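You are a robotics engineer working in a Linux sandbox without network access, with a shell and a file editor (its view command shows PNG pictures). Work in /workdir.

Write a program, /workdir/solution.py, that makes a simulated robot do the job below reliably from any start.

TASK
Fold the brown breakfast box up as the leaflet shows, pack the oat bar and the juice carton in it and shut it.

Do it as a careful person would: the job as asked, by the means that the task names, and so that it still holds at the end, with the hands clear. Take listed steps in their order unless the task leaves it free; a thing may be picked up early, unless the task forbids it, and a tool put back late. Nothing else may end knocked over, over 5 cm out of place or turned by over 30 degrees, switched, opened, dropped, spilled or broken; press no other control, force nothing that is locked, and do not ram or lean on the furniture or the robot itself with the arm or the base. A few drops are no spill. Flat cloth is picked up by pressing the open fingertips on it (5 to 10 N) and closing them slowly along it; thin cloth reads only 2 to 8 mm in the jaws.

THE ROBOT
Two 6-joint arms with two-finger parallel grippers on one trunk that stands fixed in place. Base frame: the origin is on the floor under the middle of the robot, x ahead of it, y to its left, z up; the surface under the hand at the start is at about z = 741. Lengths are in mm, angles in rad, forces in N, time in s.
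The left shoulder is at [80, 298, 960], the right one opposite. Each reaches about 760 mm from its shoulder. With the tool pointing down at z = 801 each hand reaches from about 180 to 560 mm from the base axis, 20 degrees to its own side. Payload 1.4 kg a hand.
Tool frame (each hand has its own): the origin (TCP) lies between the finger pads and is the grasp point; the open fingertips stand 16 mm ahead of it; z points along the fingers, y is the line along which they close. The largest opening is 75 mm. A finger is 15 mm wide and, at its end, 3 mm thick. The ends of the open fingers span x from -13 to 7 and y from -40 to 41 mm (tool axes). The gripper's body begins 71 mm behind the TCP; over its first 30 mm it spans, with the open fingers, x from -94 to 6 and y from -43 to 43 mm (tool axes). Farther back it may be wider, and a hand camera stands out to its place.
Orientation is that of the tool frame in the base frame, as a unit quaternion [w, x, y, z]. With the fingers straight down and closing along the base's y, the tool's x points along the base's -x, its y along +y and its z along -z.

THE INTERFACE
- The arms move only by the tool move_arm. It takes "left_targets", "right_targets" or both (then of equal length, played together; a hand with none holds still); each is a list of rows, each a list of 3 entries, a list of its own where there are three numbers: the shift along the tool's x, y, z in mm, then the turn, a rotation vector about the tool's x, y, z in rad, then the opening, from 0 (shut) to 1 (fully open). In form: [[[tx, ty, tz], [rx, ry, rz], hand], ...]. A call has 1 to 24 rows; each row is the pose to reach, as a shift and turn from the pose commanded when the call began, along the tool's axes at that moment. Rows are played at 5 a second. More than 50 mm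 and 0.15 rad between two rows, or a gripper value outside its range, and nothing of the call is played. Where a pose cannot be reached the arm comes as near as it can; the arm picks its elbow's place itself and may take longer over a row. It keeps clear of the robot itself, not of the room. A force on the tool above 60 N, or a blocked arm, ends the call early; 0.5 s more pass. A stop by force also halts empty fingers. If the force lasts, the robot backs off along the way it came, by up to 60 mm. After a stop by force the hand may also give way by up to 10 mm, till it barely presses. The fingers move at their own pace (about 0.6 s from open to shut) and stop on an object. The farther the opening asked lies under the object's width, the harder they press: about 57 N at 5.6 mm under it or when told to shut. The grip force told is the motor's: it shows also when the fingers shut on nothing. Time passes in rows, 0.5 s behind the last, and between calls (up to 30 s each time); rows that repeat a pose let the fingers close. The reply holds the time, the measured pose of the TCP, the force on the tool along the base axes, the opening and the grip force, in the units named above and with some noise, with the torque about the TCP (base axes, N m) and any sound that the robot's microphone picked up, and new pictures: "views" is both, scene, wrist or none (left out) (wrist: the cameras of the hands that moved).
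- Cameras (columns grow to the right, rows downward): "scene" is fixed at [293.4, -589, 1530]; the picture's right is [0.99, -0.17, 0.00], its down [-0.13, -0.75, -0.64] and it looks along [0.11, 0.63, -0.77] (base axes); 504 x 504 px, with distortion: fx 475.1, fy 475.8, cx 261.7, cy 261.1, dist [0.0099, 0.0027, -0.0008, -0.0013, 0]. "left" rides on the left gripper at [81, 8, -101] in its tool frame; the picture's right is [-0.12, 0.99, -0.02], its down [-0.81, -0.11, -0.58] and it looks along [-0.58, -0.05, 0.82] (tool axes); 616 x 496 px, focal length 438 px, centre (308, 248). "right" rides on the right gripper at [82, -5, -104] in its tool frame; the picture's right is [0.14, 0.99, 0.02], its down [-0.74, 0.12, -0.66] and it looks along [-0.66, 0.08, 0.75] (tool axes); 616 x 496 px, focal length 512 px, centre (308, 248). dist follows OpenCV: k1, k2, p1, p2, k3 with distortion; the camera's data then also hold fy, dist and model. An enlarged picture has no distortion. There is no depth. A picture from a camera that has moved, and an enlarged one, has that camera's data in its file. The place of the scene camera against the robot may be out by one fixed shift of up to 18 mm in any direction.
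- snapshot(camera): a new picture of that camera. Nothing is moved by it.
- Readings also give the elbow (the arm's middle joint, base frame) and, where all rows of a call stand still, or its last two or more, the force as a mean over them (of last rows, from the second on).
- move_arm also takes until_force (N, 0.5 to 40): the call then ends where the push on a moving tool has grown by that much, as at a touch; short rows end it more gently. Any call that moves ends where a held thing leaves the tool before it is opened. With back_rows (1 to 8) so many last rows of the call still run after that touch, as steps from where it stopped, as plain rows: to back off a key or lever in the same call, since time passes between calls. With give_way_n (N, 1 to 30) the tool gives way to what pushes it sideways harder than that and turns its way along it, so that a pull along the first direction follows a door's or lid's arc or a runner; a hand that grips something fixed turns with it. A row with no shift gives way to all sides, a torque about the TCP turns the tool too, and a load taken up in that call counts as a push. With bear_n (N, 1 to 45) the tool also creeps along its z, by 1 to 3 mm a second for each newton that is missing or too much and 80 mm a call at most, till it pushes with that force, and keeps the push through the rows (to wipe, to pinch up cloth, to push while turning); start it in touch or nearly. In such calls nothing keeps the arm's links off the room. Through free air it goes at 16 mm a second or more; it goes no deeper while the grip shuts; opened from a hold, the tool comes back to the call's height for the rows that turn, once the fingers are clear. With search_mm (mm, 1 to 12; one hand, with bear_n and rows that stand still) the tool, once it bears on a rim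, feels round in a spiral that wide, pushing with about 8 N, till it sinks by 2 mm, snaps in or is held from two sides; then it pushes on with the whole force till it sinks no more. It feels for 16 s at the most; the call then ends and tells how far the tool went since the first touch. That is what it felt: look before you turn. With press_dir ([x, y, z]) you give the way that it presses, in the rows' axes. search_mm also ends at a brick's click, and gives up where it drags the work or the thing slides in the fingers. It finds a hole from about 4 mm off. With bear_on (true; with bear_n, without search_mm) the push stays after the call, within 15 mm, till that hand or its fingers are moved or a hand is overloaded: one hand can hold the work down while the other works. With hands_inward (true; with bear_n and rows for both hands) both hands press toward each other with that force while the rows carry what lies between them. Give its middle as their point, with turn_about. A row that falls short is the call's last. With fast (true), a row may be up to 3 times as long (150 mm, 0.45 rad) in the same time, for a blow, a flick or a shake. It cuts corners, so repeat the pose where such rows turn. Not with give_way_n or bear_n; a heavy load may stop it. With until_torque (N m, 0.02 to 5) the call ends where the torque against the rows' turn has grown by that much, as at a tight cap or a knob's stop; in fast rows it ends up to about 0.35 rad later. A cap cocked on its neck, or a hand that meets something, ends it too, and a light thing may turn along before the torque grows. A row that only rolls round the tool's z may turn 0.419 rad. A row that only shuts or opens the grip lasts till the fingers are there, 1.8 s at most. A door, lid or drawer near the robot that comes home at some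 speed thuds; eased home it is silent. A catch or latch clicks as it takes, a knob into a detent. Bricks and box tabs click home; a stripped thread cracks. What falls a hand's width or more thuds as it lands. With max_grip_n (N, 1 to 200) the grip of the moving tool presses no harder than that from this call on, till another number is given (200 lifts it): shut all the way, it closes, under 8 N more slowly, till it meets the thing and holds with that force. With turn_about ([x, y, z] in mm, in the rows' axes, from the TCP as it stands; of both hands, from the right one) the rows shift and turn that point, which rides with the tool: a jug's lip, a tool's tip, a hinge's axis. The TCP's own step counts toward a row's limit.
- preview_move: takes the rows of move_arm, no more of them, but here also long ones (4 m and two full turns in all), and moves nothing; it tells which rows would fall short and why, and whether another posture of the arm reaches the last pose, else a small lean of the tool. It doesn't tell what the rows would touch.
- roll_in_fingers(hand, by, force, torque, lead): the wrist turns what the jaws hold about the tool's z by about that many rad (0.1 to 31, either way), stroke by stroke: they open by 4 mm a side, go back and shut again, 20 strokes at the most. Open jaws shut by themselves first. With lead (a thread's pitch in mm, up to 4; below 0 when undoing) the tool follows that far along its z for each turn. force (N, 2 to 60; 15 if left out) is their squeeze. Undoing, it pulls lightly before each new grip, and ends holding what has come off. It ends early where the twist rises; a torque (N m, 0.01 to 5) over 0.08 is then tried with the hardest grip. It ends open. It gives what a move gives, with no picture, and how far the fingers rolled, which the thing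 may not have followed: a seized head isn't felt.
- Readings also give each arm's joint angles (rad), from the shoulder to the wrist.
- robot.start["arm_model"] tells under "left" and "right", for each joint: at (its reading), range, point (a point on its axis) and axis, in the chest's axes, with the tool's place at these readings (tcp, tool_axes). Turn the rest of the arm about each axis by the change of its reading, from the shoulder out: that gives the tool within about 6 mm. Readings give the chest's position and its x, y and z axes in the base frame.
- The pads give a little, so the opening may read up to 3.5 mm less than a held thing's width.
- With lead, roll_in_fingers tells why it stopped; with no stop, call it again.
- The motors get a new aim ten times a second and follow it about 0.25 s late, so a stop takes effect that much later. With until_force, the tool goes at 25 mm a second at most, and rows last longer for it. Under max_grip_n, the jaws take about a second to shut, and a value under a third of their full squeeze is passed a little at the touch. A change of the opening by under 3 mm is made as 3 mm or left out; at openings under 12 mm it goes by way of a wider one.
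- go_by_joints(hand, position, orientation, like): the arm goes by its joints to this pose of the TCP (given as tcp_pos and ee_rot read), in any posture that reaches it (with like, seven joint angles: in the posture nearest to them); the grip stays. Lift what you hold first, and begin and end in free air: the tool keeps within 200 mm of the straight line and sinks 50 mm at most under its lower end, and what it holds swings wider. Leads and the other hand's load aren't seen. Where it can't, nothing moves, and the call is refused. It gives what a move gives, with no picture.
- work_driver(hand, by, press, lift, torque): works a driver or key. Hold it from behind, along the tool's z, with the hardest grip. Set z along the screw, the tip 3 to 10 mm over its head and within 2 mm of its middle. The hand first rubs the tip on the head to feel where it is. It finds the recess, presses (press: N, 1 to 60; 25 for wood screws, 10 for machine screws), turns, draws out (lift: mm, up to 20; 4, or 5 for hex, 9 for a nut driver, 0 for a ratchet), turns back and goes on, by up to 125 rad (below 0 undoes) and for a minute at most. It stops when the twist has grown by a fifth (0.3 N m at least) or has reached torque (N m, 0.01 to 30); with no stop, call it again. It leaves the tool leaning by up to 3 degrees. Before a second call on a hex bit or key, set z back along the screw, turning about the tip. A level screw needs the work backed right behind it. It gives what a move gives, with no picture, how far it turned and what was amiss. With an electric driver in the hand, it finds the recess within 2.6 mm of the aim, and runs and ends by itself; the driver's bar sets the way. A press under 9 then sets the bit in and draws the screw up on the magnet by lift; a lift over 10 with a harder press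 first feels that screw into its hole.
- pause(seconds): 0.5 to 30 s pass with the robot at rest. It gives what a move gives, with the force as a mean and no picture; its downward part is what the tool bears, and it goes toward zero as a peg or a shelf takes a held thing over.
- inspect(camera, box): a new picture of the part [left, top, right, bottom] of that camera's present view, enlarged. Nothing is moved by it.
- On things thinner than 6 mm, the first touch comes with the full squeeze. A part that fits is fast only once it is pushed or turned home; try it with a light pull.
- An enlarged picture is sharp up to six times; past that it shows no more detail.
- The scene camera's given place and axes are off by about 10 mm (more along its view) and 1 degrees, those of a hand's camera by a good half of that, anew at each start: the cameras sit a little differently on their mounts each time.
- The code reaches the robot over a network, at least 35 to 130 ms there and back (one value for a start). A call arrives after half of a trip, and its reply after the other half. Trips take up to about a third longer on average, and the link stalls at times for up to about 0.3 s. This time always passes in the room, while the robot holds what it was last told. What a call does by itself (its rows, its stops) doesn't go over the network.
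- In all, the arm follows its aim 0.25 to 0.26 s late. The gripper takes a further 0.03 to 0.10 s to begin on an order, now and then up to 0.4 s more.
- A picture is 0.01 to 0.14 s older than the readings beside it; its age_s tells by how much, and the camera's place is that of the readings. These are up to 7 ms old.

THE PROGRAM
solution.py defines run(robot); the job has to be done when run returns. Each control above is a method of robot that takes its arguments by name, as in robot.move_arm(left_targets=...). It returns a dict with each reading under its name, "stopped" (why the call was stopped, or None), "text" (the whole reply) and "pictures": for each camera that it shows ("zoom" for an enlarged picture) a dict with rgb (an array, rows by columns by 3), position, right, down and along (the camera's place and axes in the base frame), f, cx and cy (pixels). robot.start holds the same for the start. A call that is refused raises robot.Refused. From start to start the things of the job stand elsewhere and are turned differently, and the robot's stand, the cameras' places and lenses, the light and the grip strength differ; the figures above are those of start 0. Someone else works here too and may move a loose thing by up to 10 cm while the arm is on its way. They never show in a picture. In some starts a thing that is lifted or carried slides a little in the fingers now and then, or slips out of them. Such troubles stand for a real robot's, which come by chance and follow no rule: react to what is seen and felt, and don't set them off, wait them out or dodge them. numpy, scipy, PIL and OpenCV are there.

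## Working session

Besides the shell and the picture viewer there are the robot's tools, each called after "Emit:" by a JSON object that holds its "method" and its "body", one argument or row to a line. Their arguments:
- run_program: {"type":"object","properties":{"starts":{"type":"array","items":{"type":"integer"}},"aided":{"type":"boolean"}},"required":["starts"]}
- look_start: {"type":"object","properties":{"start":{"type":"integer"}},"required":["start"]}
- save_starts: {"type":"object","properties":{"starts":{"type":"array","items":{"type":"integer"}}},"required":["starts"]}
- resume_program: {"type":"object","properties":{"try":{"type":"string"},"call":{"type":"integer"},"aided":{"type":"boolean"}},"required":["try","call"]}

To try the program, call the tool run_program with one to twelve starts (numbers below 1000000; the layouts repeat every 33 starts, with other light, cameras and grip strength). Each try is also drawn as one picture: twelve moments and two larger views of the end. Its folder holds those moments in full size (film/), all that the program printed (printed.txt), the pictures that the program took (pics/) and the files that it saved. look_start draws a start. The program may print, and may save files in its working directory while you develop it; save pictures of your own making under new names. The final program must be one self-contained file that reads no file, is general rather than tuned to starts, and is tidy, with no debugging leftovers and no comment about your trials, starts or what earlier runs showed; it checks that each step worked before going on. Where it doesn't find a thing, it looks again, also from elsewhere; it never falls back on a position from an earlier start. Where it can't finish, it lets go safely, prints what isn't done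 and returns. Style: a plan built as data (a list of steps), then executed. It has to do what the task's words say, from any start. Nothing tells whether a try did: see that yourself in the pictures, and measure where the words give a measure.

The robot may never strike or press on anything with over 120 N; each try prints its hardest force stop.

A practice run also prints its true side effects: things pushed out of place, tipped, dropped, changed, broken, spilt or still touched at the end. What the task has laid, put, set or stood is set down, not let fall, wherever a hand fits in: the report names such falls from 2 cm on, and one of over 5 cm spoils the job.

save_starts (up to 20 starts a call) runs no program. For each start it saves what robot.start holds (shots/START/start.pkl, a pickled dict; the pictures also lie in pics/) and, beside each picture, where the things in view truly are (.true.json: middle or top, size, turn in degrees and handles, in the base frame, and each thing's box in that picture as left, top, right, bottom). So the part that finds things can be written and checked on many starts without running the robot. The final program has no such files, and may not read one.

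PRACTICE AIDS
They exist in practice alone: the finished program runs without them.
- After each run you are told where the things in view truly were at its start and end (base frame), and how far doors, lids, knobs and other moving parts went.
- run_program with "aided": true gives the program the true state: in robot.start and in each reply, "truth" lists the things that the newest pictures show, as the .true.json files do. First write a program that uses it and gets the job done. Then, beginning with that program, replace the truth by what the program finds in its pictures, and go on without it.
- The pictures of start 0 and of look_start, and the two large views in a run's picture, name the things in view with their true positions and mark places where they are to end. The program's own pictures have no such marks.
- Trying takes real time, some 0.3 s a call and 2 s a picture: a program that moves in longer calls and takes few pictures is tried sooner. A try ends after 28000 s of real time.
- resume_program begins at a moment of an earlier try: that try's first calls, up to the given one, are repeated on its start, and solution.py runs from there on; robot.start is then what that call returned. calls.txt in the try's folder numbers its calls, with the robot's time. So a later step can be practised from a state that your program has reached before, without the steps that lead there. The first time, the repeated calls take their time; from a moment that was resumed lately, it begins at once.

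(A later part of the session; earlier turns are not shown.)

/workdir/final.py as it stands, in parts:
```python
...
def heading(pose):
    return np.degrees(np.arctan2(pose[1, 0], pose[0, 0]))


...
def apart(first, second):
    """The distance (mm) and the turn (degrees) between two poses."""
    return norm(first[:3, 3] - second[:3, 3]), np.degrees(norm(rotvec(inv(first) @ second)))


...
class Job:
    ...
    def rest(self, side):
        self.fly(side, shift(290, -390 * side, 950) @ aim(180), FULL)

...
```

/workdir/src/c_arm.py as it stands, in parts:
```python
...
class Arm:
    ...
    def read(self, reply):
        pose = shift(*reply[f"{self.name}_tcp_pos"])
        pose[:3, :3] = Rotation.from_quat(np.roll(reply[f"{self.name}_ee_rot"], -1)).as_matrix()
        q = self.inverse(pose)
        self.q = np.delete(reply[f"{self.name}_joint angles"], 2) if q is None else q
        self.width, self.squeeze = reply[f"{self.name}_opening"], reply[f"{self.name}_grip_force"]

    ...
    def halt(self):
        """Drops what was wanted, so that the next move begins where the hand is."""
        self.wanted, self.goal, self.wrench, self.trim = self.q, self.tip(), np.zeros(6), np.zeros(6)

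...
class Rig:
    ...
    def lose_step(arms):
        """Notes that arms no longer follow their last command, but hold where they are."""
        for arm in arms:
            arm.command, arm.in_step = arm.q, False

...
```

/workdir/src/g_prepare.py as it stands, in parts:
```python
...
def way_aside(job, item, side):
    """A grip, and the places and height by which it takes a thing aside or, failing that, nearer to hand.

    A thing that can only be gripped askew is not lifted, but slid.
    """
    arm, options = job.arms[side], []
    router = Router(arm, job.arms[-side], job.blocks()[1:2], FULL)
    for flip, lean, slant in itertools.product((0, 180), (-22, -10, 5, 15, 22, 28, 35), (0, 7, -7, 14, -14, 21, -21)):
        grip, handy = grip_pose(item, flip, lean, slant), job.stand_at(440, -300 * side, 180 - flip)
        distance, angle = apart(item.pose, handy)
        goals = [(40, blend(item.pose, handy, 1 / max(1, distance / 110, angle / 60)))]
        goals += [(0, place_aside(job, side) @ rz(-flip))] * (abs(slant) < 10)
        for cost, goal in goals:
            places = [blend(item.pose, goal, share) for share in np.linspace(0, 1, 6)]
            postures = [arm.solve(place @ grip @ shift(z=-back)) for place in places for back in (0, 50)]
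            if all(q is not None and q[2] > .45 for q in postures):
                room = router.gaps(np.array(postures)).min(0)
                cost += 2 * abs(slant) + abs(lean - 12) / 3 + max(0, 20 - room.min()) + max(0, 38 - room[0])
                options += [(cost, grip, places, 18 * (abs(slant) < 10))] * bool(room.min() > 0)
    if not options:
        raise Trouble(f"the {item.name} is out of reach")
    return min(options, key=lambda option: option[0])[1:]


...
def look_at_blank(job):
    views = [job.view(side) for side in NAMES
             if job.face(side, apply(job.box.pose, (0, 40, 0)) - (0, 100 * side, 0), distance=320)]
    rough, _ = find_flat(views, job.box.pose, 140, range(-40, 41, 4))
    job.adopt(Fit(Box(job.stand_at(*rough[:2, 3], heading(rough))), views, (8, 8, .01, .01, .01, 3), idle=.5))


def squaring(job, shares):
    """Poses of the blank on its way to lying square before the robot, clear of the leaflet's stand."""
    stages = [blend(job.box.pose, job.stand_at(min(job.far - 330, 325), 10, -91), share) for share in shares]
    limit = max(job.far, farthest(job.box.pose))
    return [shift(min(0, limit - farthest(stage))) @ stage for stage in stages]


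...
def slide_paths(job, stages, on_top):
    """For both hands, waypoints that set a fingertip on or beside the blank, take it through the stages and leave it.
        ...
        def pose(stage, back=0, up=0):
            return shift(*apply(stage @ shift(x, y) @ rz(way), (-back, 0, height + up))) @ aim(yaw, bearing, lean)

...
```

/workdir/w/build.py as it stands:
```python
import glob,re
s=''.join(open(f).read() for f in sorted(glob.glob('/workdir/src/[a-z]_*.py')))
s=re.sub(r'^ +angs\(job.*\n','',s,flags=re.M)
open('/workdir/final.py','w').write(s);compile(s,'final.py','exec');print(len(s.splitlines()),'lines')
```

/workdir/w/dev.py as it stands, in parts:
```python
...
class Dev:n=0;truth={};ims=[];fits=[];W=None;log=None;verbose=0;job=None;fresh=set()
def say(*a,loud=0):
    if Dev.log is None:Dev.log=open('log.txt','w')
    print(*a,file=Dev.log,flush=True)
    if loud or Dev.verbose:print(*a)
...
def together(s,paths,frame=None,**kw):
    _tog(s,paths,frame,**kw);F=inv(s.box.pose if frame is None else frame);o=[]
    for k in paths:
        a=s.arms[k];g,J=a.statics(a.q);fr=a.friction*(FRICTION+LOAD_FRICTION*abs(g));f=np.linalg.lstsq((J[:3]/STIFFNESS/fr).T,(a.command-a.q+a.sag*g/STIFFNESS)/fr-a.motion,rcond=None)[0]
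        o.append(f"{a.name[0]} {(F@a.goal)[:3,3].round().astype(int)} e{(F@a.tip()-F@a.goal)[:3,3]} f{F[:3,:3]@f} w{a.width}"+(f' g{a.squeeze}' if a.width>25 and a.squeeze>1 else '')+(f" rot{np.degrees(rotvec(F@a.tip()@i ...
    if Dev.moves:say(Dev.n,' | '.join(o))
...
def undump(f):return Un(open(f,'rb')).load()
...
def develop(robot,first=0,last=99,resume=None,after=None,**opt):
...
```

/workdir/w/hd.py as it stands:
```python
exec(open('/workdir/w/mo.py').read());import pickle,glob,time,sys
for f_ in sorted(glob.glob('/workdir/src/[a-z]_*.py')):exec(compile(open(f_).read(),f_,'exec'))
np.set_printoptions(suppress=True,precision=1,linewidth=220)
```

```bash
cd /workdir && RUN=184 w/lg
```

```text
184_start31
== 217: end
223 r [487 -106 745] e[-2.4 -1.4 -0.1] f[0.7 0.3 -1. ] w0.0 | l [404 355 745] e[-3.4 -0. -0. ] f[1.3 0.4 -1.5] w0.0
224 r [487 -106 745] e[-2.1 -1. 0. ] f[0.2 0.2 -2.7] w0.0 | l [404 355 745] e[-3.3 0.1 0. ] f[1.3 0.5 -2.9] w0.0
 o 225 ERR [-0.1 -0.4 -0. ] -0.1
226 r [491 -88 745] e[-5.1 -15.4 0.4] f[-1.6 1.6 -2.5] w0.0 | l [416 341 745] e[-8.2 7.2 -0.1] f[5.1 -0.1 -6.3] w0.0
 o 227 ERR [-0.1 -0.4 -0. ] -0.1
228 r [457 -97 745] e[4.8 -6. 2.7] f[-1.7 0.9 -5.8] w0.0 | l [442 338 745] e[14.1 3.1 9.3] f[1.7 -0.2 -4.4] w0.0
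 o 229 ERR [-0.1 -0.2 -0. ] -0.1
230 r [422 -104 745] e[5.6 -4. 2.5] f[-2.4 0.7 -4.9] w0.0 | l [468 330 745] e[12.9 -0.3 8.2] f[2.4 0.3 -5.6] w0.0
 o 231 ERR [-0.1 -0.2 -0. ] -0.1
232 r [388 -107 745] e[6.5 -3.3 2.4] f[-3.2 0.5 -2.7] w0.0 | l [493 316 745] e[12. -2.3 6.5] f[1.4 -0.2 -3.5] w0.0
 o 233 ERR [-0.1 -0.2 -0. ] -0.1
234 r [353 -107 745] e[6.5 -2.6 2.3] f[-2.8 0.7 -3.4] w0.0 | l [517 297 745] e[10.9 -6.2 5. ] f[0.8 -0. -2.9] w0.0
235 r [320 -104 745] e[6.9 -0.9 2.4] f[-2.5 0.9 -4.8] w0.0 | l [538 273 745] e[8.6 -10.3 3. ] f[0.4 0.1 -1.7] w0.0
 o 236 ERR [-0.2 0.1 -0. ] -0.0
237 r [320 -104 745] e[6.7 -0.7 2.2] f[-2.8 0.7 -4.2] w0.0 | l [538 273 745] e[8.3 -10.3 2.9] f[0.8 0.2 -2.3] w0.0
238 r [320 -104 745] e[6.3 -1.4 2.1] f[-0.7 0.8 -4.5] w0.0 | l [538 273 745] e[7.2 -8. 3. ] f[-0.4 1.2 -1.6] w0.0
239 r [306 -115 745] e[7.6 -0.7 2.1] f[-0.6 0.9 -2.2] w0.0 | l [538 291 745] e[4.1 -2. 3.7] f[-1.4 -0.1 2. ] w0.0
240 r [306 -115 773] e[4. -3. 2.3] f[-0.5 0.9 -1.9] w0.0 | l [538 291 773] e[3.7 -2.4 4. ] f[-0.8 0. 1.6] w0.0
 # 244 0.88/410 moved [0.3 2.2 0. ] 0.0 ERR [0.3 0.6 -0. ] -0.3
== 244: end2
done 29s
```

View /workdir/runs/184_start31/m.png

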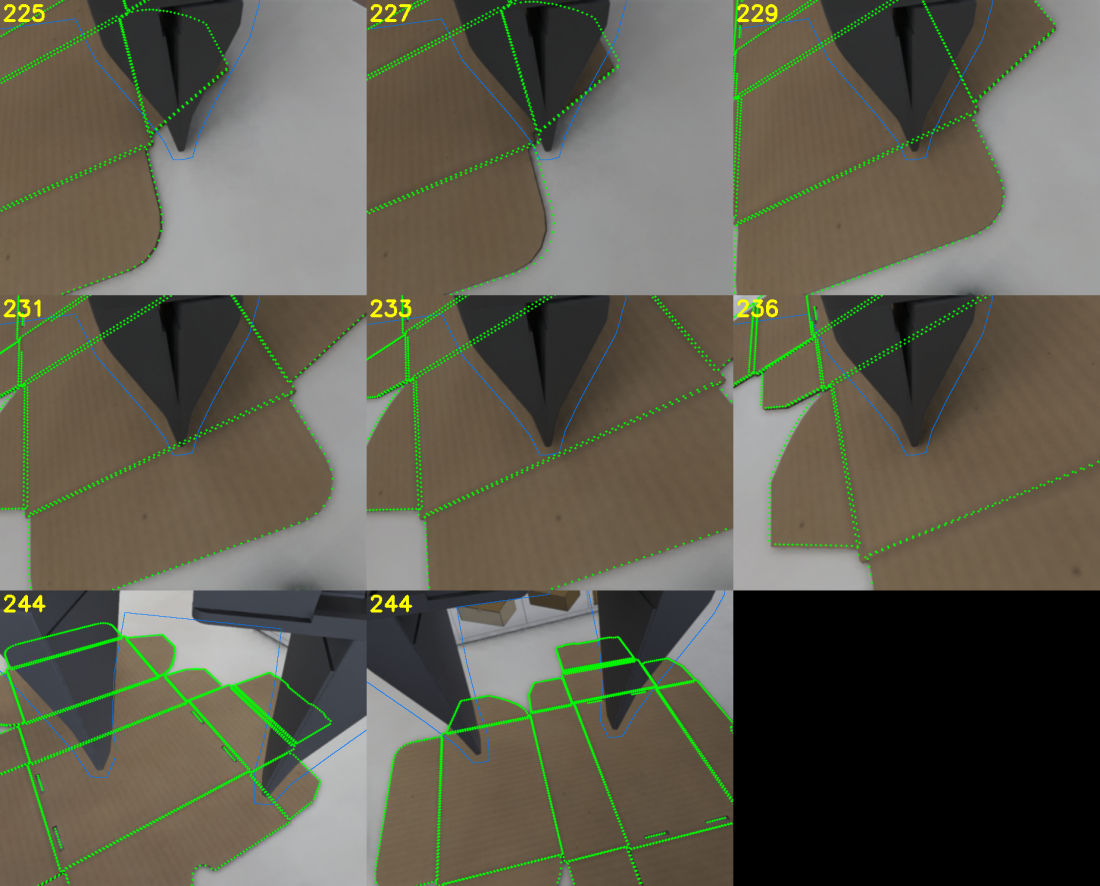

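```bash
cd /workdir && cat > solution.py <<'EOF'
exec(open('/workdir/w/dev.py').read())
def run(robot):
    def before(job):
        Dev.n=217
        for a in job.arms.values():a.read(robot.start);a.halt();a.opening=FULL
        Rig.lose_step(job.arms.values());job.box=undump('/workdir/runs/183_start31/fit217.pkl')[3]
    def after(job):
      for k in range(3):
        distance, angle = apart(*squaring(job, (0, 1)))
        stages = squaring(job, np.linspace(0, min(1.1, 40 / max(angle, 1), 170 / distance), 6))
        paths = slide_paths(job, stages, False)
        paths={s:[w._replace(force=w.force+1.3*Z) if isinstance(w,At) else w for w in p] for s,p in paths.items()}
        job.rest(-1)
        for side, path in paths.items():job.fly(side, path[0], 0)
        job.together({s:p[:5] for s,p in paths.items()},frame=BASE,speed=55)
        job.together({s:p[5:9] for s,p in paths.items()},frame=BASE,speed=55)
        job.together({s:p[9:] for s,p in paths.items()},frame=BASE,speed=55)
        job.box.pose=stages[4]
        look_at_blank(job)
        say('from',stages[0][:2,3],round(heading(stages[0])),'to',stages[-1][:2,3],round(heading(stages[-1])),'got',job.box.pose[:2,3],round(heading(job.box.pose)))
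    develop(robot,first=3,last=3,resume=('183_start31',189),before=before,after=after)
EOF
```

```text
(no output)
```

Emit:
{"method": "resume_program", "body": {
  "try": "183_start31",
  "call": 217,
  "aided": true
}}

```text
start 31: the program ran to its end; ended at 584 s after 32 calls; force stops 0; side effects: none; picture: runs/185_start31/film.png
truly, at the start (base frame, mm): brown breakfast box middle [532.0, 43.0, 741.0], turned 37.0 degrees; oat bar middle [671.0, 359.0, 748.0], turned 144.0 degrees; brown breakfast box inside top [529.0, 46.0, 742.0], turned 37.0 degrees; juice carton middle [437.0, -244.0, 754.0], turned -119.0 degrees; brown breakfast box tuck flap middle [353.0, 279.0, 741.0], turned to -0.0 degrees (shut 90.0, open 0.0); brown breakfast box right lid wing middle [508.0, 278.0, 741.0], turned to 0.0 degrees (shut 90.0, open 0.0); brown breakfast box lid middle [411.0, 203.0, 741.0], turned to 0.0 degrees (shut 90.0, open 0.0); brown breakfast box left front ear middle [484.0, -118.0, 741.0], turned to -0.0 degrees (shut 90.0, open 0.0)
truly, at the end (base frame, mm): brown breakfast box middle [457.0, 67.0, 741.0], turned -12.0 degrees; oat bar middle [520.0, 449.0, 748.0], turned -169.0 degrees; brown breakfast box inside top [458.0, 71.0, 742.0], turned -12.0 degrees; juice carton middle [588.0, -330.0, 754.0], turned -93.0 degrees; brown breakfast box left back ear middle [345.0, 193.0, 741.0], turned to 0.1 degrees (shut 90.0, open 0.0); brown breakfast box front wall middle [436.0, -31.0, 741.0], turned to 0.0 degrees (shut 90.0, open 0.0); brown breakfast box back wall middle [478.0, 166.0, 741.0], turned to -0.0 degrees (shut 90.0, open 0.0); brown breakfast box left front ear middle [304.0, -3.0, 741.0],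 turned to 0.0 degrees (shut 90.0, open 0.0); brown breakfast box left lid wing middle [378.0, 290.0, 741.0], turned to 0.1 degrees (shut 90.0, open 0.0); brown breakfast box left outer wall middle [317.0, 97.0, 741.0], turned to 0.0 degrees (shut 90.0, open 0.0); brown breakfast box lid middle [498.0, 263.0, 741.0], turned to -0.0 degrees (shut 90.0, open 0.0); brown breakfast box left wall top middle [280.0, 104.0, 741.0], turned to -0.0 degrees (shut 90.0, open 0.0); brown breakfast box left inner wall middle [243.0, 112.0, 741.0], turned to 0.0 degrees (shut 90.0, open 0.0); brown breakfast box right front ear middle [569.0, -58.0, 741.0], turned to 0.0 degrees (shut 90.0, open 0.0); brown breakfast box tuck flap middle [518.0, 357.0, 741.0], turned to 0.0 degrees (shut 90.0, open 0.0); brown breakfast box right back ear middle [610.0, 137.0, 741.0], turned to 0.0 degrees (shut 90.0, open 0.0)
truly, parts that move: brown breakfast box tuck flap turns from 90 (shut) to 0 (open) degrees: -0 at the start, -0 to -0 on the way, 0 at the end; brown breakfast box right lid wing turns from 90 (shut) to 0 (open) degrees: 0 at the start, 0 to 0 on the way, 0 at the end; brown breakfast box lid turns from 90 (shut) to 0 (open) degrees: 0 at the start, 0 to 0 on the way, -0 at the end; brown breakfast box left front ear turns from 90 (shut) to 0 (open) degrees: -0 at the start, -0 to -0 on the way, 0 at the end; brown breakfast box front wall turns from 90 (shut) to 0 (open) degrees: 0 at the start, 0 to 0 on the way, 0 at the end; brown breakfast box left back ear turns from 90 (shut) to 0 (open) degrees: 0.1 at the start, 0.1 to 0.1 on the way, 0.1 at the end; brown breakfast box back wall turns from 90 (shut) to 0 (open) degrees: -0 at the start, -0 to -0 on the way, -0 at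 the end; brown breakfast box left lid wing turns from 90 (shut) to 0 (open) degrees: 0.1 at the start, 0.1 to 0.1 on the way, 0.1 at the end
done 63s
```

```bash
cd /workdir && w/lg
```

```text
185_start31
== 217: end
223 r [457 -97 745] e[0.4 -6.3 2.8] f[-1.6 0.7 -3.7] w0.0 | l [442 338 745] e[19.7 -3.3 12. ] f[0.6 0.5 -1.5] w0.0
224 r [320 -104 745] e[5.2 -2. 2.2] f[-2.3 1. -3.4] w0.0 | l [538 273 745] e[14.5 -11.6 7. ] f[-0.2 0.1 -0.1] w0.0
225 r [306 -115 773] e[4.3 -3.4 1.1] f[-1.2 0.6 0.5] w0.0 | l [538 291 773] e[2.8 0.3 2.7] f[-0.7 -0.3 1. ] w0.0
 # 229 0.85/447 moved [22.1 52.1 -0. ] 32.0 ERR [-0. -0.2 -0. ] -0.1
from [452.9 62.8] -12 to [387.8 35.9] -52 got [453. 63.] -12
233 r [457 -97 745] e[0.2 -6.6 2.7] f[-1.4 0.8 -4.1] w0.0 | l [442 339 745] e[19.5 1.2 13. ] f[-0. -0.6 -0.3] w0.0
234 r [321 -104 745] e[2.4 -1.8 2.1] f[-1.3 1.1 -5.5] w0.0 | l [538 273 745] e[14.8 -11.9 8.6] f[-0.1 0.2 -0.4] w0.0
235 r [306 -115 773] e[3.7 -2.1 1.1] f[-0.7 0.6 -0.9] w0.0 | l [538 291 773] e[2.8 -1.6 1.3] f[-0.4 0.1 0.4] w0.0
 # 239 0.84/440 moved [22.1 52. -0. ] 32.0 ERR [0. -0.1 -0. ] -0.1
from [453. 63.] -12 to [387.9 36. ] -52 got [453.1 63.2] -12
243 r [457 -97 745] e[-0.1 -6.7 2.7] f[-1.2 0.9 -4.6] w0.0 | l [442 339 745] e[20.1 -1.3 12.9] f[0.3 -0.1 -0.4] w0.0
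244 r [321 -104 745] e[4.4 -1.9 2.2] f[-2.8 0.6 -1.7] w0.0 | l [538 273 745] e[14.6 -11.2 8.5] f[-0.4 -0. 0.4] w0.0
245 r [306 -115 773] e[4.1 -2.9 1.4] f[-0.7 0.8 -0.6] w0.0 | l [538 291 773] e[2.6 -1.2 1.6] f[-0.4 0. 0.6] w0.0
 # 249 0.84/441 moved [21.9 51.9 -0. ] 32.0 ERR [-0.2 0. -0. ] -0.1
from [453.1 63.2] -12 to [387.9 36.1] -52 got [452.8 63.3] -12
== 249: end2
done 63s
```

```bash
cd /workdir && cat > solution.py <<'EOF'
exec(open('/workdir/w/dev.py').read())
def run(robot):
    develop(robot,first=1,last=3,resume=('183_start20',80))
EOF
```

```text
(no output)
```

Emit:
{"method": "resume_program", "body": {
  "try": "183_start20",
  "call": 80,
  "aided": true
}}

```text
start 20: the program ran to its end; ended at 295 s after 80 calls; force stops 0; side effects: none; picture: runs/186_start20/film.png
truly, at the start (base frame, mm): brown breakfast box middle [355.0, 126.0, 732.0], turned -83.0 degrees; oat bar middle [248.0, 452.0, 739.0], turned -122.0 degrees; brown breakfast box inside top [359.0, 126.0, 733.0], turned -83.0 degrees; juice carton middle [422.0, -290.0, 746.0], turned -113.0 degrees; brown breakfast box left outer wall middle [337.0, 267.0, 732.0], turned to 0.0 degrees (shut 90.0, open 0.0); brown breakfast box left wall top middle [333.0, 305.0, 732.0], turned to 0.0 degrees (shut 90.0, open 0.0); brown breakfast box left front ear middle [239.0, 247.0, 732.0], turned to -0.0 degrees (shut 90.0, open 0.0); brown breakfast box left inner wall middle [328.0, 342.0, 732.0], turned to 0.0 degrees (shut 90.0, open 0.0); brown breakfast box left back ear middle [437.0, 272.0, 732.0], turned to 0.0 degrees (shut 90.0, open 0.0); brown breakfast box front wall middle [255.0, 113.0, 732.0], turned to 0.0 degrees (shut 90.0, open 0.0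); brown breakfast box back wall middle [456.0, 138.0, 732.0], turned to -0.0 degrees (shut 90.0, open 0.0); brown breakfast box left lid wing middle [540.0, 273.0, 732.0], turned to 0.0 degrees (shut 90.0, open 0.0); brown breakfast box lid middle [554.0, 151.0, 732.0], turned to 0.0 degrees (shut 90.0, open 0.0); brown breakfast box right outer wall middle [373.0, -16.0, 732.0], turned to 0.0 degrees (shut 90.0, open 0.0); brown breakfast box right back ear middle [471.0, 4.0, 732.0], turned to 0.0 degrees (shut 90.0, open 0.0); brown breakfast box right lid wing middle [570.0, 29.0, 732.0], turned to 0.0 degrees (shut 90.0, open 0.0)
truly, at the end (base frame, mm): brown breakfast box middle [355.0, 126.0, 732.0], turned -83.0 degrees; oat bar middle [492.0, 365.0, 739.0], turned -171.0 degrees; brown breakfast box inside top [359.0, 126.0, 733.0], turned -83.0 degrees; juice carton middle [565.0, -340.0, 746.0], turned -94.0 degrees; brown breakfast box left back ear middle [437.0, 272.0, 732.0], turned to 0.0 degrees (shut 90.0, open 0.0); brown breakfast box left lid wing middle [540.0, 273.0, 732.0], turned to 0.0 degrees (shut 90.0, open 0.0); brown breakfast box left wall top middle [333.0, 305.0, 732.0], turned to 0.0 degrees (shut 90.0, open 0.0); brown breakfast box left outer wall middle [337.0, 267.0, 732.0], turned to 0.0 degrees (shut 90.0, open 0.0); brown breakfast box left inner wall middle [328.0, 342.0, 732.0], turned to 0.0 degrees (shut 90.0, open 0.0); brown breakfast box back wall middle [456.0, 138.0, 732.0], turned to -0.0 degrees (shut 90.0, open 0.0); brown breakfast box lid middle [554.0, 151.0, 732.0], turned to 0.0 degrees (shut 90.0, open 0.0); brown breakfast box right inner wall middle [382.0, -91.0, 732.0], turned to 0.0 degrees (shut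 90.0, open 0.0); brown breakfast box tuck flap middle [649.0, 163.0, 732.0], turned to -0.0 degrees (shut 90.0, open 0.0); brown breakfast box left front ear middle [239.0, 247.0, 732.0], turned to -0.0 degrees (shut 90.0, open 0.0); brown breakfast box right outer wall middle [373.0, -16.0, 732.0], turned to 0.0 degrees (shut 90.0, open 0.0); brown breakfast box front wall middle [255.0, 113.0, 732.0], turned to 0.0 degrees (shut 90.0, open 0.0)
truly, parts that move: brown breakfast box left outer wall turns from 90 (shut) to 0 (open) degrees: 0 at the start, 0 to 0 on the way, 0 at the end; brown breakfast box left wall top turns from 90 (shut) to 0 (open) degrees: 0 at the start, 0 to 0 on the way, 0 at the end; brown breakfast box left front ear turns from 90 (shut) to 0 (open) degrees: -0 at the start, -0 to -0 on the way, -0 at the end; brown breakfast box left inner wall turns from 90 (shut) to 0 (open) degrees: 0 at the start, 0 to 0 on the way, 0 at the end; brown breakfast box left back ear turns from 90 (shut) to 0 (open) degrees: 0 at the start, 0 to 0 on the way, 0 at the end; brown breakfast box front wall turns from 90 (shut) to 0 (open) degrees: 0 at the start, 0 to 0 on the way, 0 at the end; brown breakfast box back wall turns from 90 (shut) to 0 (open) degrees: -0 at the start, -0 to -0 on the way, -0 at the end; brown breakfast box left lid wing turns from 90 (shut) to 0 (open) degrees: 0 at the start, 0 to 0 on the way, 0 at the end
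done 92s
```

```bash
cd /workdir && w/lg; cat > solution.py <<'EOF'
exec(open('/workdir/w/dev.py').read())
exec(compile(open('/workdir/src/g_prepare.py').read().replace(' + max(0, 38 - room[0])',''),'/workdir/src/g_prepare.py','exec'))
def run(robot):
    develop(robot,first=1,resume=('183_start20',80),moves=0)
EOF
```

```text
186_start20
== 80: 1 put the oat bar aside
 i 85 oat bar 0.5 [258.7 453.6] 58 [111.2 38.1 17.8] ERR [0.2 -0.1 0.4] -0 true size [115.0, 40.0, 17.0]
88 l [0 0 7] e[-1.9 0.6 -0.6] f[0.3 -0.1 -0.3] w62.0
91 l [-337 -65 7] e[2.6 -0.8 -1. ] f[-0.3 0.1 1.7] w42.9
92 l [-337 -65 7] e[2.6 -0.8 -1. ] f[-0.3 0.1 1.7] w48.8
93 l [-337 -65 7] e[2.6 -0.8 -1. ] f[-0.3 0.1 1.7] w44.9
94 l [-337 -65 7] e[2.6 -0.8 -1. ] f[-0.3 0.1 1.7] w41.9
95 l [-337 -65 7] e[2.6 -0.8 -1. ] f[-0.3 0.1 1.7] w47.9
96 l [-337 -65 7] e[2.6 -0.8 -1. ] f[-0.3 0.1 1.7] w43.9
97 l [-337 -65 7] e[2.5 -0.7 -1. ] f[-0.3 0.1 1.6] w40.9
98 l [-337 -65 7] e[2.6 -0.8 -1. ] f[-0.3 0.1 1.7] w46.9
99 l [-337 -65 7] e[2.5 -0.7 -1. ] f[-0.3 0.1 1.6] w42.9
100 l [-337 -65 7] e[2.5 -0.8 -1. ] f[-0.3 0.1 1.7] w39.9
101 l [-337 -65 7] e[2.5 -0.8 -1. ] f[-0.3 0.1 1.6] w45.9
102 l [-337 -65 7] e[2.5 -0.8 -1. ] f[-0.3 0.1 1.7] w41.9
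103 l [-337 -65 7] e[2.5 -0.8 -1. ] f[-0.3 0.1 1.6] w39.6 g3.3
104 l [-337 -65 7] e[2.5 -0.8 -1. ] f[-0.3 0.1 1.6] w45.5
105 l [-337 -65 7] e[2.5 -0.8 -1. ] f[-0.3 0.1 1.6] w41.6
106 l [-337 -65 7] e[2.5 -0.8 -1. ] f[-0.3 0.1 1.6] w39.3 g5.3
107 l [500 370 757] e[2.6 -0.9 0. ] f[-0.5 0.2 2.2] w39.3 g5.1
108 l [500 370 739] e[-0.2 -1.2 -0.4] f[0.1 0.1 -0.4] w39.6 g5.1
109 l [-222 163 7] e[1.2 0.3 -1.1] f[-0.2 -0. 0.4] w74.9
110 l [496 369 788] e[5.4 -1.5 1.2] f[-0.4 0.2 -1.5] w74.9
 i 115 oat bar 0.6 [503.4 368.6] 9 [112.2 38.4 17.8] ERR [0.1 -0.6 0.4] -1 true size [115.0, 40.0, 17.0]
== 115: 2 put the juice carton aside
 i 119 juice carton 0.5 [441.1 -286.6] -23 [86.7 50.4 31.2] ERR [0.8 -0.1 0.1] -0 true size [51.0, 88.0, 31.0]
122 r [-1 0 18] e[-3.2 -0.2 0.4] f[0.4 0.1 -0.7] w74.9
125 r [421 15 18] e[-1.4 -1.4 -0.4] f[0.1 0.3 -0.7] w57.8
126 r [421 15 18] e[-1.4 -1.4 -0.4] f[0.1 0.3 -0.7] w64.0
127 r [421 15 18] e[-1.4 -1.4 -0.4] f[0.1 0.3 -0.7] w60.1
128 r [421 15 18] e[-1.4 -1.4 -0.4] f[0.1 0.3 -0.7] w57.1
129 r [421 15 18] e[-1.4 -1.4 -0.4] f[0.1 0.3 -0.7] w63.0
130 r [421 15 18] e[-1.4 -1.4 -0.4] f[0.1 0.3 -0.7] w59.1
131 r [421 15 18] e[-1.4 -1.4 -0.4] f[0.1 0.3 -0.7] w56.1
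132 r [421 15 18] e[-1.4 -1.4 -0.4] f[0.1 0.3 -0.7] w62.0
133 r [421 15 18] e[-1.4 -1.4 -0.4] f[0.1 0.3 -0.7] w58.1
134 r [421 15 18] e[-1.4 -1.4 -0.4] f[0.1 0.3 -0.7] w55.1
135 r [421 15 18] e[-1.4 -1.4 -0.4] f[0.1 0.3 -0.7] w61.1
136 r [421 15 18] e[-1.4 -1.4 -0.4] f[0.1 0.3 -0.7] w57.1
137 r [421 15 18] e[-1.4 -1.4 -0.4] f[0.1 0.3 -0.7] w54.1
138 r [421 15 18] e[-1.4 -1.4 -0.4] f[0.1 0.3 -0.7] w60.1
139 r [421 15 18] e[-1.4 -1.4 -0.4] f[0.1 0.3 -0.7] w56.1
140 r [421 15 18] e[-1.5 -1.5 -0.4] f[0.1 0.3 -0.7] w53.1
141 r [421 15 18] e[-1.5 -1.5 -0.4] f[0.1 0.3 -0.7] w59.1
142 r [421 15 18] e[-1.5 -1.5 -0.4] f[0.1 0.3 -0.7] w55.1
143 r [421 15 18] e[-1.4 -1.6 -0.4] f[0. 0.3 -0.6] w52.1
144 r [421 15 18] e[-1.5 -1.5 -0.4] f[0. 0.2 -0.3] w58.1
145 r [421 15 18] e[-1.5 -1.7 -0.4] f[0.1 0.3 -0.6] w54.1
146 r [421 15 18] e[-1.4 -1.7 -0.4] f[0. 0.3 -0.7] w51.2
147 r [421 15 18] e[-1.4 -1.7 -0.4] f[0. 0.3 -0.7] w57.1
148 r [421 15 18] e[-1.4 -1.7 -0.4] f[0. 0.3 -0.7] w53.1
149 r [421 15 18] e[-1.4 -1.7 -0.4] f[0. 0.3 -0.7] w50.8 g3.4
150 r [421 15 18] e[-1.4 -1.7 -0.4] f[0. 0.3 -0.7] w56.8
151 r [421 15 18] e[-1.4 -1.7 -0.4] f[0. 0.3 -0.7] w52.8
152 r [421 15 18] e[-1.4 -1.7 -0.4] f[0. 0.3 -0.7] w50.5 g5.0
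153 r [584 -335 767] e[4.3 -1.2 2.4] f[-0.4 0.2 0.7] w50.5 g4.7
154 r [584 -335 749] e[-4.1 0.3 -0.8] f[0.7 0. -0.9] w50.5 g4.3
155 r [488 151 18] e[-0.2 -1.3 -2.2] f[-0.1 -0.1 1.1] w74.6
156 r [572 -334 798] e[2.5 -0.1 2. ] f[0. -0. -1.] w74.6
 i 160 juice carton 0.5 [584.1 -334.8] -4 [86.4 50.3 31.3] ERR [0.3 0.2 0.1] -0 true size [51.0, 88.0, 31.0]
== 160: end
done 92s
```

Emit:
{"method": "resume_program", "body": {
  "try": "183_start20",
  "call": 80,
  "aided": true
}}

```text
start 20: the program ran to its end; ended at 1410 s after 578 calls; force stops 0; side effects: none; picture: runs/187_start20/film.png
truly, at the start (base frame, mm): brown breakfast box middle [355.0, 126.0, 732.0], turned -83.0 degrees; oat bar middle [248.0, 452.0, 739.0], turned -122.0 degrees; brown breakfast box inside top [359.0, 126.0, 733.0], turned -83.0 degrees; juice carton middle [422.0, -290.0, 746.0], turned -113.0 degrees; brown breakfast box left outer wall middle [337.0, 267.0, 732.0], turned to 0.0 degrees (shut 90.0, open 0.0); brown breakfast box left wall top middle [333.0, 305.0, 732.0], turned to 0.0 degrees (shut 90.0, open 0.0); brown breakfast box left front ear middle [239.0, 247.0, 732.0], turned to -0.0 degrees (shut 90.0, open 0.0); brown breakfast box left inner wall middle [328.0, 342.0, 732.0], turned to 0.0 degrees (shut 90.0, open 0.0); brown breakfast box left back ear middle [437.0, 272.0, 732.0], turned to 0.0 degrees (shut 90.0, open 0.0); brown breakfast box front wall middle [255.0, 113.0, 732.0], turned to 0.0 degrees (shut 90.0, open 0.0); brown breakfast box back wall middle [456.0, 138.0, 732.0], turned to -0.0 degrees (shut 90.0, open 0.0); brown breakfast box left lid wing middle [540.0, 273.0, 732.0], turned to 0.0 degrees (shut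 90.0, open 0.0); brown breakfast box lid middle [554.0, 151.0, 732.0], turned to 0.0 degrees (shut 90.0, open 0.0); brown breakfast box right outer wall middle [373.0, -16.0, 732.0], turned to 0.0 degrees (shut 90.0, open 0.0); brown breakfast box right back ear middle [471.0, 4.0, 732.0], turned to 0.0 degrees (shut 90.0, open 0.0); brown breakfast box right lid wing middle [570.0, 29.0, 732.0], turned to 0.0 degrees (shut 90.0, open 0.0)
truly, at the end (base frame, mm): brown breakfast box right wall top middle [444.0, -94.0, 801.0], turned to 88.4 degrees (shut 90.0, open 0.0); brown breakfast box left wall top middle [420.0, 115.0, 801.0], turned to 88.7 degrees (shut 90.0, open 0.0); brown breakfast box right lid wing middle [443.0, -86.0, 773.0], turned to 89.1 degrees (shut 90.0, open 0.0); brown breakfast box right front ear middle [408.0, -98.0, 765.0], turned to 89.6 degrees (shut 90.0, open 0.0); brown breakfast box left lid wing middle [421.0, 107.0, 773.0], turned to 89.1 degrees (shut 90.0, open 0.0); brown breakfast box right outer wall middle [445.0, -97.0, 767.0], turned to 89.6 degrees (shut 90.0, open 0.0); brown breakfast box right inner wall middle [444.0, -90.0, 767.0], turned to 91.0 degrees (shut 90.0, open 0.0); brown breakfast box left front ear middle [383.0, 111.0, 765.0], turned to 89.6 degrees (shut 90.0, open 0.0); brown breakfast box left inner wall middle [420.0, 111.0, 767.0], turned to 90.7 degrees (shut 90.0, open 0.0); brown breakfast box left outer wall middle [419.0, 118.0, 767.0], turned to 89.6 degrees (shut 90.0, open 0.0); brown breakfast box lid middle [432.0, 11.0, 799.0], turned to 91.0 degrees (shut 90.0, open 0.0); brown breakfast box front wall middle [365.0, 3.0, 766.0], turned to 89.3 degrees (shut 90.0, open 0.0); brown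 breakfast box tuck flap middle [368.0, 3.0, 765.0], turned to 88.6 degrees (shut 90.0, open 0.0); brown breakfast box back wall middle [497.0, 18.0, 767.0], turned to 91.0 degrees (shut 90.0, open 0.0); leaflet middle [794.0, 149.0, 863.0], turned -86.0 degrees
truly, parts that move: brown breakfast box left outer wall turns from 90 (shut) to 0 (open) degrees: 0 at the start, -0.8 to 90.4 on the way, 89.6 at the end; brown breakfast box left wall top turns from 90 (shut) to 0 (open) degrees: 0 at the start, 0 to 99.5 on the way, 88.7 at the end; brown breakfast box left front ear turns from 90 (shut) to 0 (open) degrees: -0 at the start, -32.2 to 146.1 on the way, 89.6 at the end; brown breakfast box left inner wall turns from 90 (shut) to 0 (open) degrees: 0 at the start, 0 to 99.4 on the way, 90.7 at the end; brown breakfast box left back ear turns from 90 (shut) to 0 (open) degrees: 0 at the start, -1.8 to 144.4 on the way, 89.6 at the end; brown breakfast box front wall turns from 90 (shut) to 0 (open) degrees: 0 at the start, -1 to 150.2 on the way, 89.3 at the end; brown breakfast box back wall turns from 90 (shut) to 0 (open) degrees: -0 at the start, -0 to 98 on the way, 91 at the end; brown breakfast box left lid wing turns from 90 (shut) to 0 (open) degrees: 0 at the start, 0 to 93.2 on the way, 89.1 at the end
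Could not put the oat bar aside (attempt 1): a pose was out of reach.
done 1892s
```

```bash
cd /workdir && w/lg | grep -E '==|RETRY|TROUBLE|!!|done' | cut -c1-150
```

```text
== 80: 1 put the oat bar aside
 !! 90 ["left hand out of reach, approached as far as the arm can: row 1 (row 1: the arm would meet the robot's body; short by 5.0 mm and 0.017 rad)"]
RETRY 90 a pose was out of reach ['put_aside:184', 'take:109', 'settle:382']
 !! 93 ["left hand out of reach, approached as far as the arm can: row 1 (row 1: the arm would meet the robot's body; short by 5.0 mm and 0.017 rad)"]
 !! 94 ["left hand out of reach, approached as far as the arm can: row 1 (row 1: the arm would meet the robot's body; short by 4.0 mm and 0.017 rad)"]
 !! 95 ["left hand out of reach, approached as far as the arm can: row 1 (row 1: the arm would meet the robot's body; short by 5.0 mm and 0.017 rad)"]
== 141: 2 put the juice carton aside
== 174: 3 square the blank
== 195: 4 lay the oat bar ready
== 226: 5 lay the juice carton ready
== 230: 6 raise the back wall
== 262: 7 hold the back wall upright
== 269: 8 raise the front wall
== 281: 9 crease the front wall
== 292: 10 fold the right back ear in
== 305: 11 fold the right front ear in
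== 318: 12 roll the right side wall over its ears
 !! 339 ['stopped in row 9 (right hand): the held thing left the tool']
 !! 344 ['heard: click, click']
== 352: 13 take the box by its right wall
== 368: 14 fold the left back ear in
== 380: 15 fold the left front ear in
== 392: 16 roll the left side wall over its ears
 !! 401 ['stopped in row 9 (left hand): the held thing left the tool']
 !! 402 ['heard: click, click']
== 413: 17 pack the oat bar
== 461: 18 push the oat bar to the back
== 472: 19 pack the juice carton
== 538: 20 keep the juice carton off the walls
== 542: 21 fold the tuck flap
== 565: 22 set the box down
== 578: 23 fold the wings into the box
== 614: 24 tuck the flap in
== 644: 25 press the lid shut
== 658: end
done 1892s
```

```bash
cd /workdir && cp -r src bak/s16 && python w/build.py && cp final.py bak/final_187.py; find . -iname '*leaf*' | head; ls runs/002*/pics runs/003*/pics 2>/dev/null | head -30; cat src/h_walls.py
```

```text
2257 lines


# ------------------------------------------------------------------- the front and back walls

def one_finger(point, orientation, toward, opening, force=(0, 0, 0)):
    """The waypoint that puts one fingertip at a point: of the two, the one that lies toward a direction."""
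    jaw = np.sign(orientation[:3, 1] @ toward)
    return At(shift(*point) @ orientation @ shift(y=-jaw * opening / 2), opening, force)


def edge_grip(x, y, wrist, camera):
    """A pinch on the flat blank, with the wrist and the camera toward two bearings at right angles."""
    return shift(x, y, THICK / 2) @ aim(camera, wrist, 90)


def tilted(side, angle):
    """Lifts one side of the box by turning it about the floor's other side."""
    return about((-108 * side, 0, 0), ry(-angle * side))


def flick_ear(job, push):
    """Lifts the right back ear off the table, by pushing a fingertip on its edge and drawing it up."""
    def at(point, force=(0, 0, 0)):
        return one_finger(point, aim(-90, 0, 10), X, 50, force)

    edge = np.array([167, 96, 0.])
    job.reach(1, at(edge + (5, 0, 30)).pose, 50)
    job.go(1, at(edge + (5, 0, 6)), at(edge + 4 * X, -1.5 * Z), *[at(edge, (-push, 0, up)) for up in (-2.5, -1, 0, 1)],
           speed=30)
    folds = [swung("right back ear", 0, angle) for angle in (12, 24, 36, 48, 60)]
    job.go(1, *[at(apply(fold, edge), fold[:3, :3] @ (-push, 0, 1)) for fold in folds],
           at(edge + (-15, 0, 55)), at(edge + (10, 0, 70)), speed=60)
    job.box.angles["right back ear"] = 20


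def take_back_ear(job):
    """Pinches the right back ear while the left hand holds the blank down. Gives the grip on the flat wall."""
    ear, angles = "right back ear", job.box.angles
    pin = shift(-40, 15, THICK) @ aim(200, 200, 20)
    job.approach(-1, shift(z=25) @ pin, FULL)
    job.go(-1, pin, At(force=-4 * Z), speed=60)
    for push in (5.5, 7, 8.5, 6.5, 8):
        if angles[ear] < 14 and angles["back wall"] < 15:
            job.go(-1, At(force=-4 * push * Z))
            flick_ear(job, push)
            job.look(1, (110, 60, 0), {ear: 15}, ways=[(-50, 0, 25)])
    if angles[ear] < 14 and angles["back wall"] < 15:
        raise Trouble("the ear does not come off the table")

    orientation, wall = aim(-90, 0, 45) @ ry(16), swung("back wall", angles["back wall"])
    points = [((185, 103, 35), 36), ((180, 103, 7), 36), ((148, 103, 7), 36)]
    points += [(apply(swung(ear, 0, angle), (105 + out, 103, 0)), opening)
               for out, angle, opening in ((42, 25, 36), (38, 45, 30), (16, 45, 20), (16, 45, 12))]
    path = [one_finger(point, orientation, X, opening) for point, opening in points]
    grip = shift(*apply(swung(ear, 0, 45), (121, 103, THICK / 2))) @ orientation
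    job.reach(1, wall @ path[0].pose, 36)
    job.go(1, *path, At(grip, 0), frame=job.box.pose @ wall, speed=80, dwell=3)
    job.go(-1, At(), shift(z=40) @ pin)
    angles[ear] = 45
    job.check_pinch(1)
    return grip


def back_wall_grip(angle):
    """The left hand's pinch on the back wall, between its ear and the lid's wing."""
    return swung("back wall", angle) @ edge_grip(-93, 123, 148, 58)


def raise_back_wall(job):
    """The right hand draws the back wall up by its ear and brings it to where the left can take it over."""
    if job.holder:
        return
    angles, lead = job.box.angles, job.stand_at(360, -25, -82)
    job.look(1, (60, 40, 0), {"back wall": 3, "right back ear": 3})
    if angles["back wall"] < 10 and not lies_square(job, 3):
        square_blank(job)
        job.rest(1)
    grip = take_back_ear(job)
    job.reach(-1, shift(-260, -30, 110) @ aim(-110))
    job.go(1, *[swung("back wall", angle) @ grip for angle in np.linspace(angles["back wall"], 73, 7)])
    for _ in range(3):
        angles["back wall"], job.box.pose = 71, lead
        job.go(1, swung("back wall", 73) @ grip, speed=60)
        job.look(-1, (-70, 60, 30), {"back wall": 6, "lid": 2}, loose=(12, 12, 2, 2, 1, 4))
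        approach, hold = (back_wall_grip(angles["back wall"]) @ shift(z=-out) for out in (80, 0))
        if all(job.arms[-1].solve(job.box.pose @ pose, SLACK / 2) is not None for pose in (approach, hold)):
            break
        lead = job.stand_at(375, -10, -88) @ inv(job.stand_at(*job.box.pose[:2, 3], heading(job.box.pose))) @ lead
    job.reach(-1, approach, 40)
    job.go(-1, hold)
    job.pinch(-1)
    job.holder, job.anchor = -1, job.arms[-1].goal
    job.let_go(1)


def raise_front_wall(job):
    """The left hand tips the box, so that the right can pinch the front ear and draw the wall up by it."""
    def grip(wall, ear, out=0):
        return swung("right front ear", wall, ear) @ edge_grip(127, -102.5, -42, -132) @ shift(z=-out)

    held, tilt, start = job.held(), tilted(1, 8), job.box.angles["front wall"]
    if start > 35:
        return
    scoop = grip(start, 40)
    job.reach(1, tilt @ shift(60, 0, 30) @ scoop, 50)
    job.together({-1: [tilt @ held], 1: [At(), tilt @ shift(50, 0, -14) @ scoop]})
    job.go(1, tilt @ shift(8, 0, -14) @ scoop, At(tilt @ shift(z=-6) @ scoop, 24), At(tilt @ scoop, 0), speed=50, dwell=3)
    job.check_pinch(1)
    job.together({-1: [At(held, force=-2 * Z)], 1: [grip(start, 52)]}, speed=60)
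    job.check_pinch(1, -1)
    job.go(1, *[At(grip(wall, np.interp(wall, (0, 40, 80, 105), (52, 35, -10, -5))), force=-2 * Z)
                for wall in np.linspace(start, 105, 8)])
    job.go(1, grip(80, 0), grip(60, 5), speed=80)
    job.let_go(1)
    job.box.angles.update({"front wall": 52, "right front ear": 0})
    job.look(1, (60, -30, 30), {"front wall": 10, "right front ear": 12})
    if job.box.angles["front wall"] < 35:
        raise Trouble("the front wall did not come up")


def crease_front_wall(job):
    """Presses the front wall far over, so that it stands upright when it has sprung back."""
    def pose(y, z, lean):
        return shift(-35, y, z) @ ry(12) @ aim(0, -90, lean)

    def on_wall(angle):
        return pose(*apply(swung("front wall", angle), (0, -122.5, -1.5))[1:], np.interp(angle, (40, 140), (25, 12)))

    def push(angle):
        return np.interp(angle, (50, 90, 138, 142, 150), (0, 3.5, 6, 10, 20)) * apply(rx(-min(angle, 150)), Z)

    def press(angles, speed):
        job.together({1: [At(on_wall(angle), force=push(angle)) for angle in angles],
                      -1: [At(force=(0, min(0, .5 - push(angle) @ (0, 1, .4 * (angle > 90))), -1)) for angle in angles]},
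                     speed=speed)

    job.reach(1, pose(-135, 100, 15), 0)
    job.go(1, pose(-130, 25, 22))
    press((55, 65, 78, 90, 100, 110, 120, 130, 138), 60)
    press((142, 150, 160), 40)
    job.rig.call("pause", seconds=15)
    press((130, 115), 50)
    job.together({1: [on_wall(angle) for angle in (100, 85, 70, 60)] + [pose(-110, 120, 15)], -1: [At(force=-Z)]}, speed=50)
    job.box.angles.update({"front wall": 95, "right front ear": -36, "left front ear": -36})
    job.look(1, (60, -30, 30), {"right front ear": 8, "front wall": 4, "left front ear": 5, "back wall": 2})
    if job.box.angles["front wall"] < 72:
        raise Trouble("the front wall does not stay upright")


def lean_back_wall(job, angle):
    """Sets the back wall to an angle, if the left hand holds it."""
    if job.holder == -1:
        job.anchor = job.box.pose @ swung("back wall", angle - job.box.angles["back wall"]) @ job.held()
        job.go(-1, job.keeping(3), speed=20, dwell=2)
        job.box.angles["back wall"] = angle


def hold_back_wall(job):
    """Stands the back wall upright and sets the box where the right hand reaches all round it."""
    upright = back_wall_grip(94)
    job.together({-1: [back_wall_grip(angle) for angle in np.linspace(job.box.angles["back wall"], 94, 4)],
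                  1: [shift(260, 0, 120) @ aim(-60, -20, 35)]})
    job.box.pose = job.stand_at(475, -15, -86)
    job.anchor = job.box.pose @ upright
    job.box.angles.update({"back wall": 94, "right back ear": 22})
    job.go(-1, upright, speed=50)
    job.arms[-1].insist(1)
    job.go(-1, upright, At(force=-Z))
    job.look(1, (60, 0, 30), {"back wall": 3, "right back ear": 8})
    if job.box.angles["back wall"] < 85:
        raise Trouble("the back wall is not upright")
```

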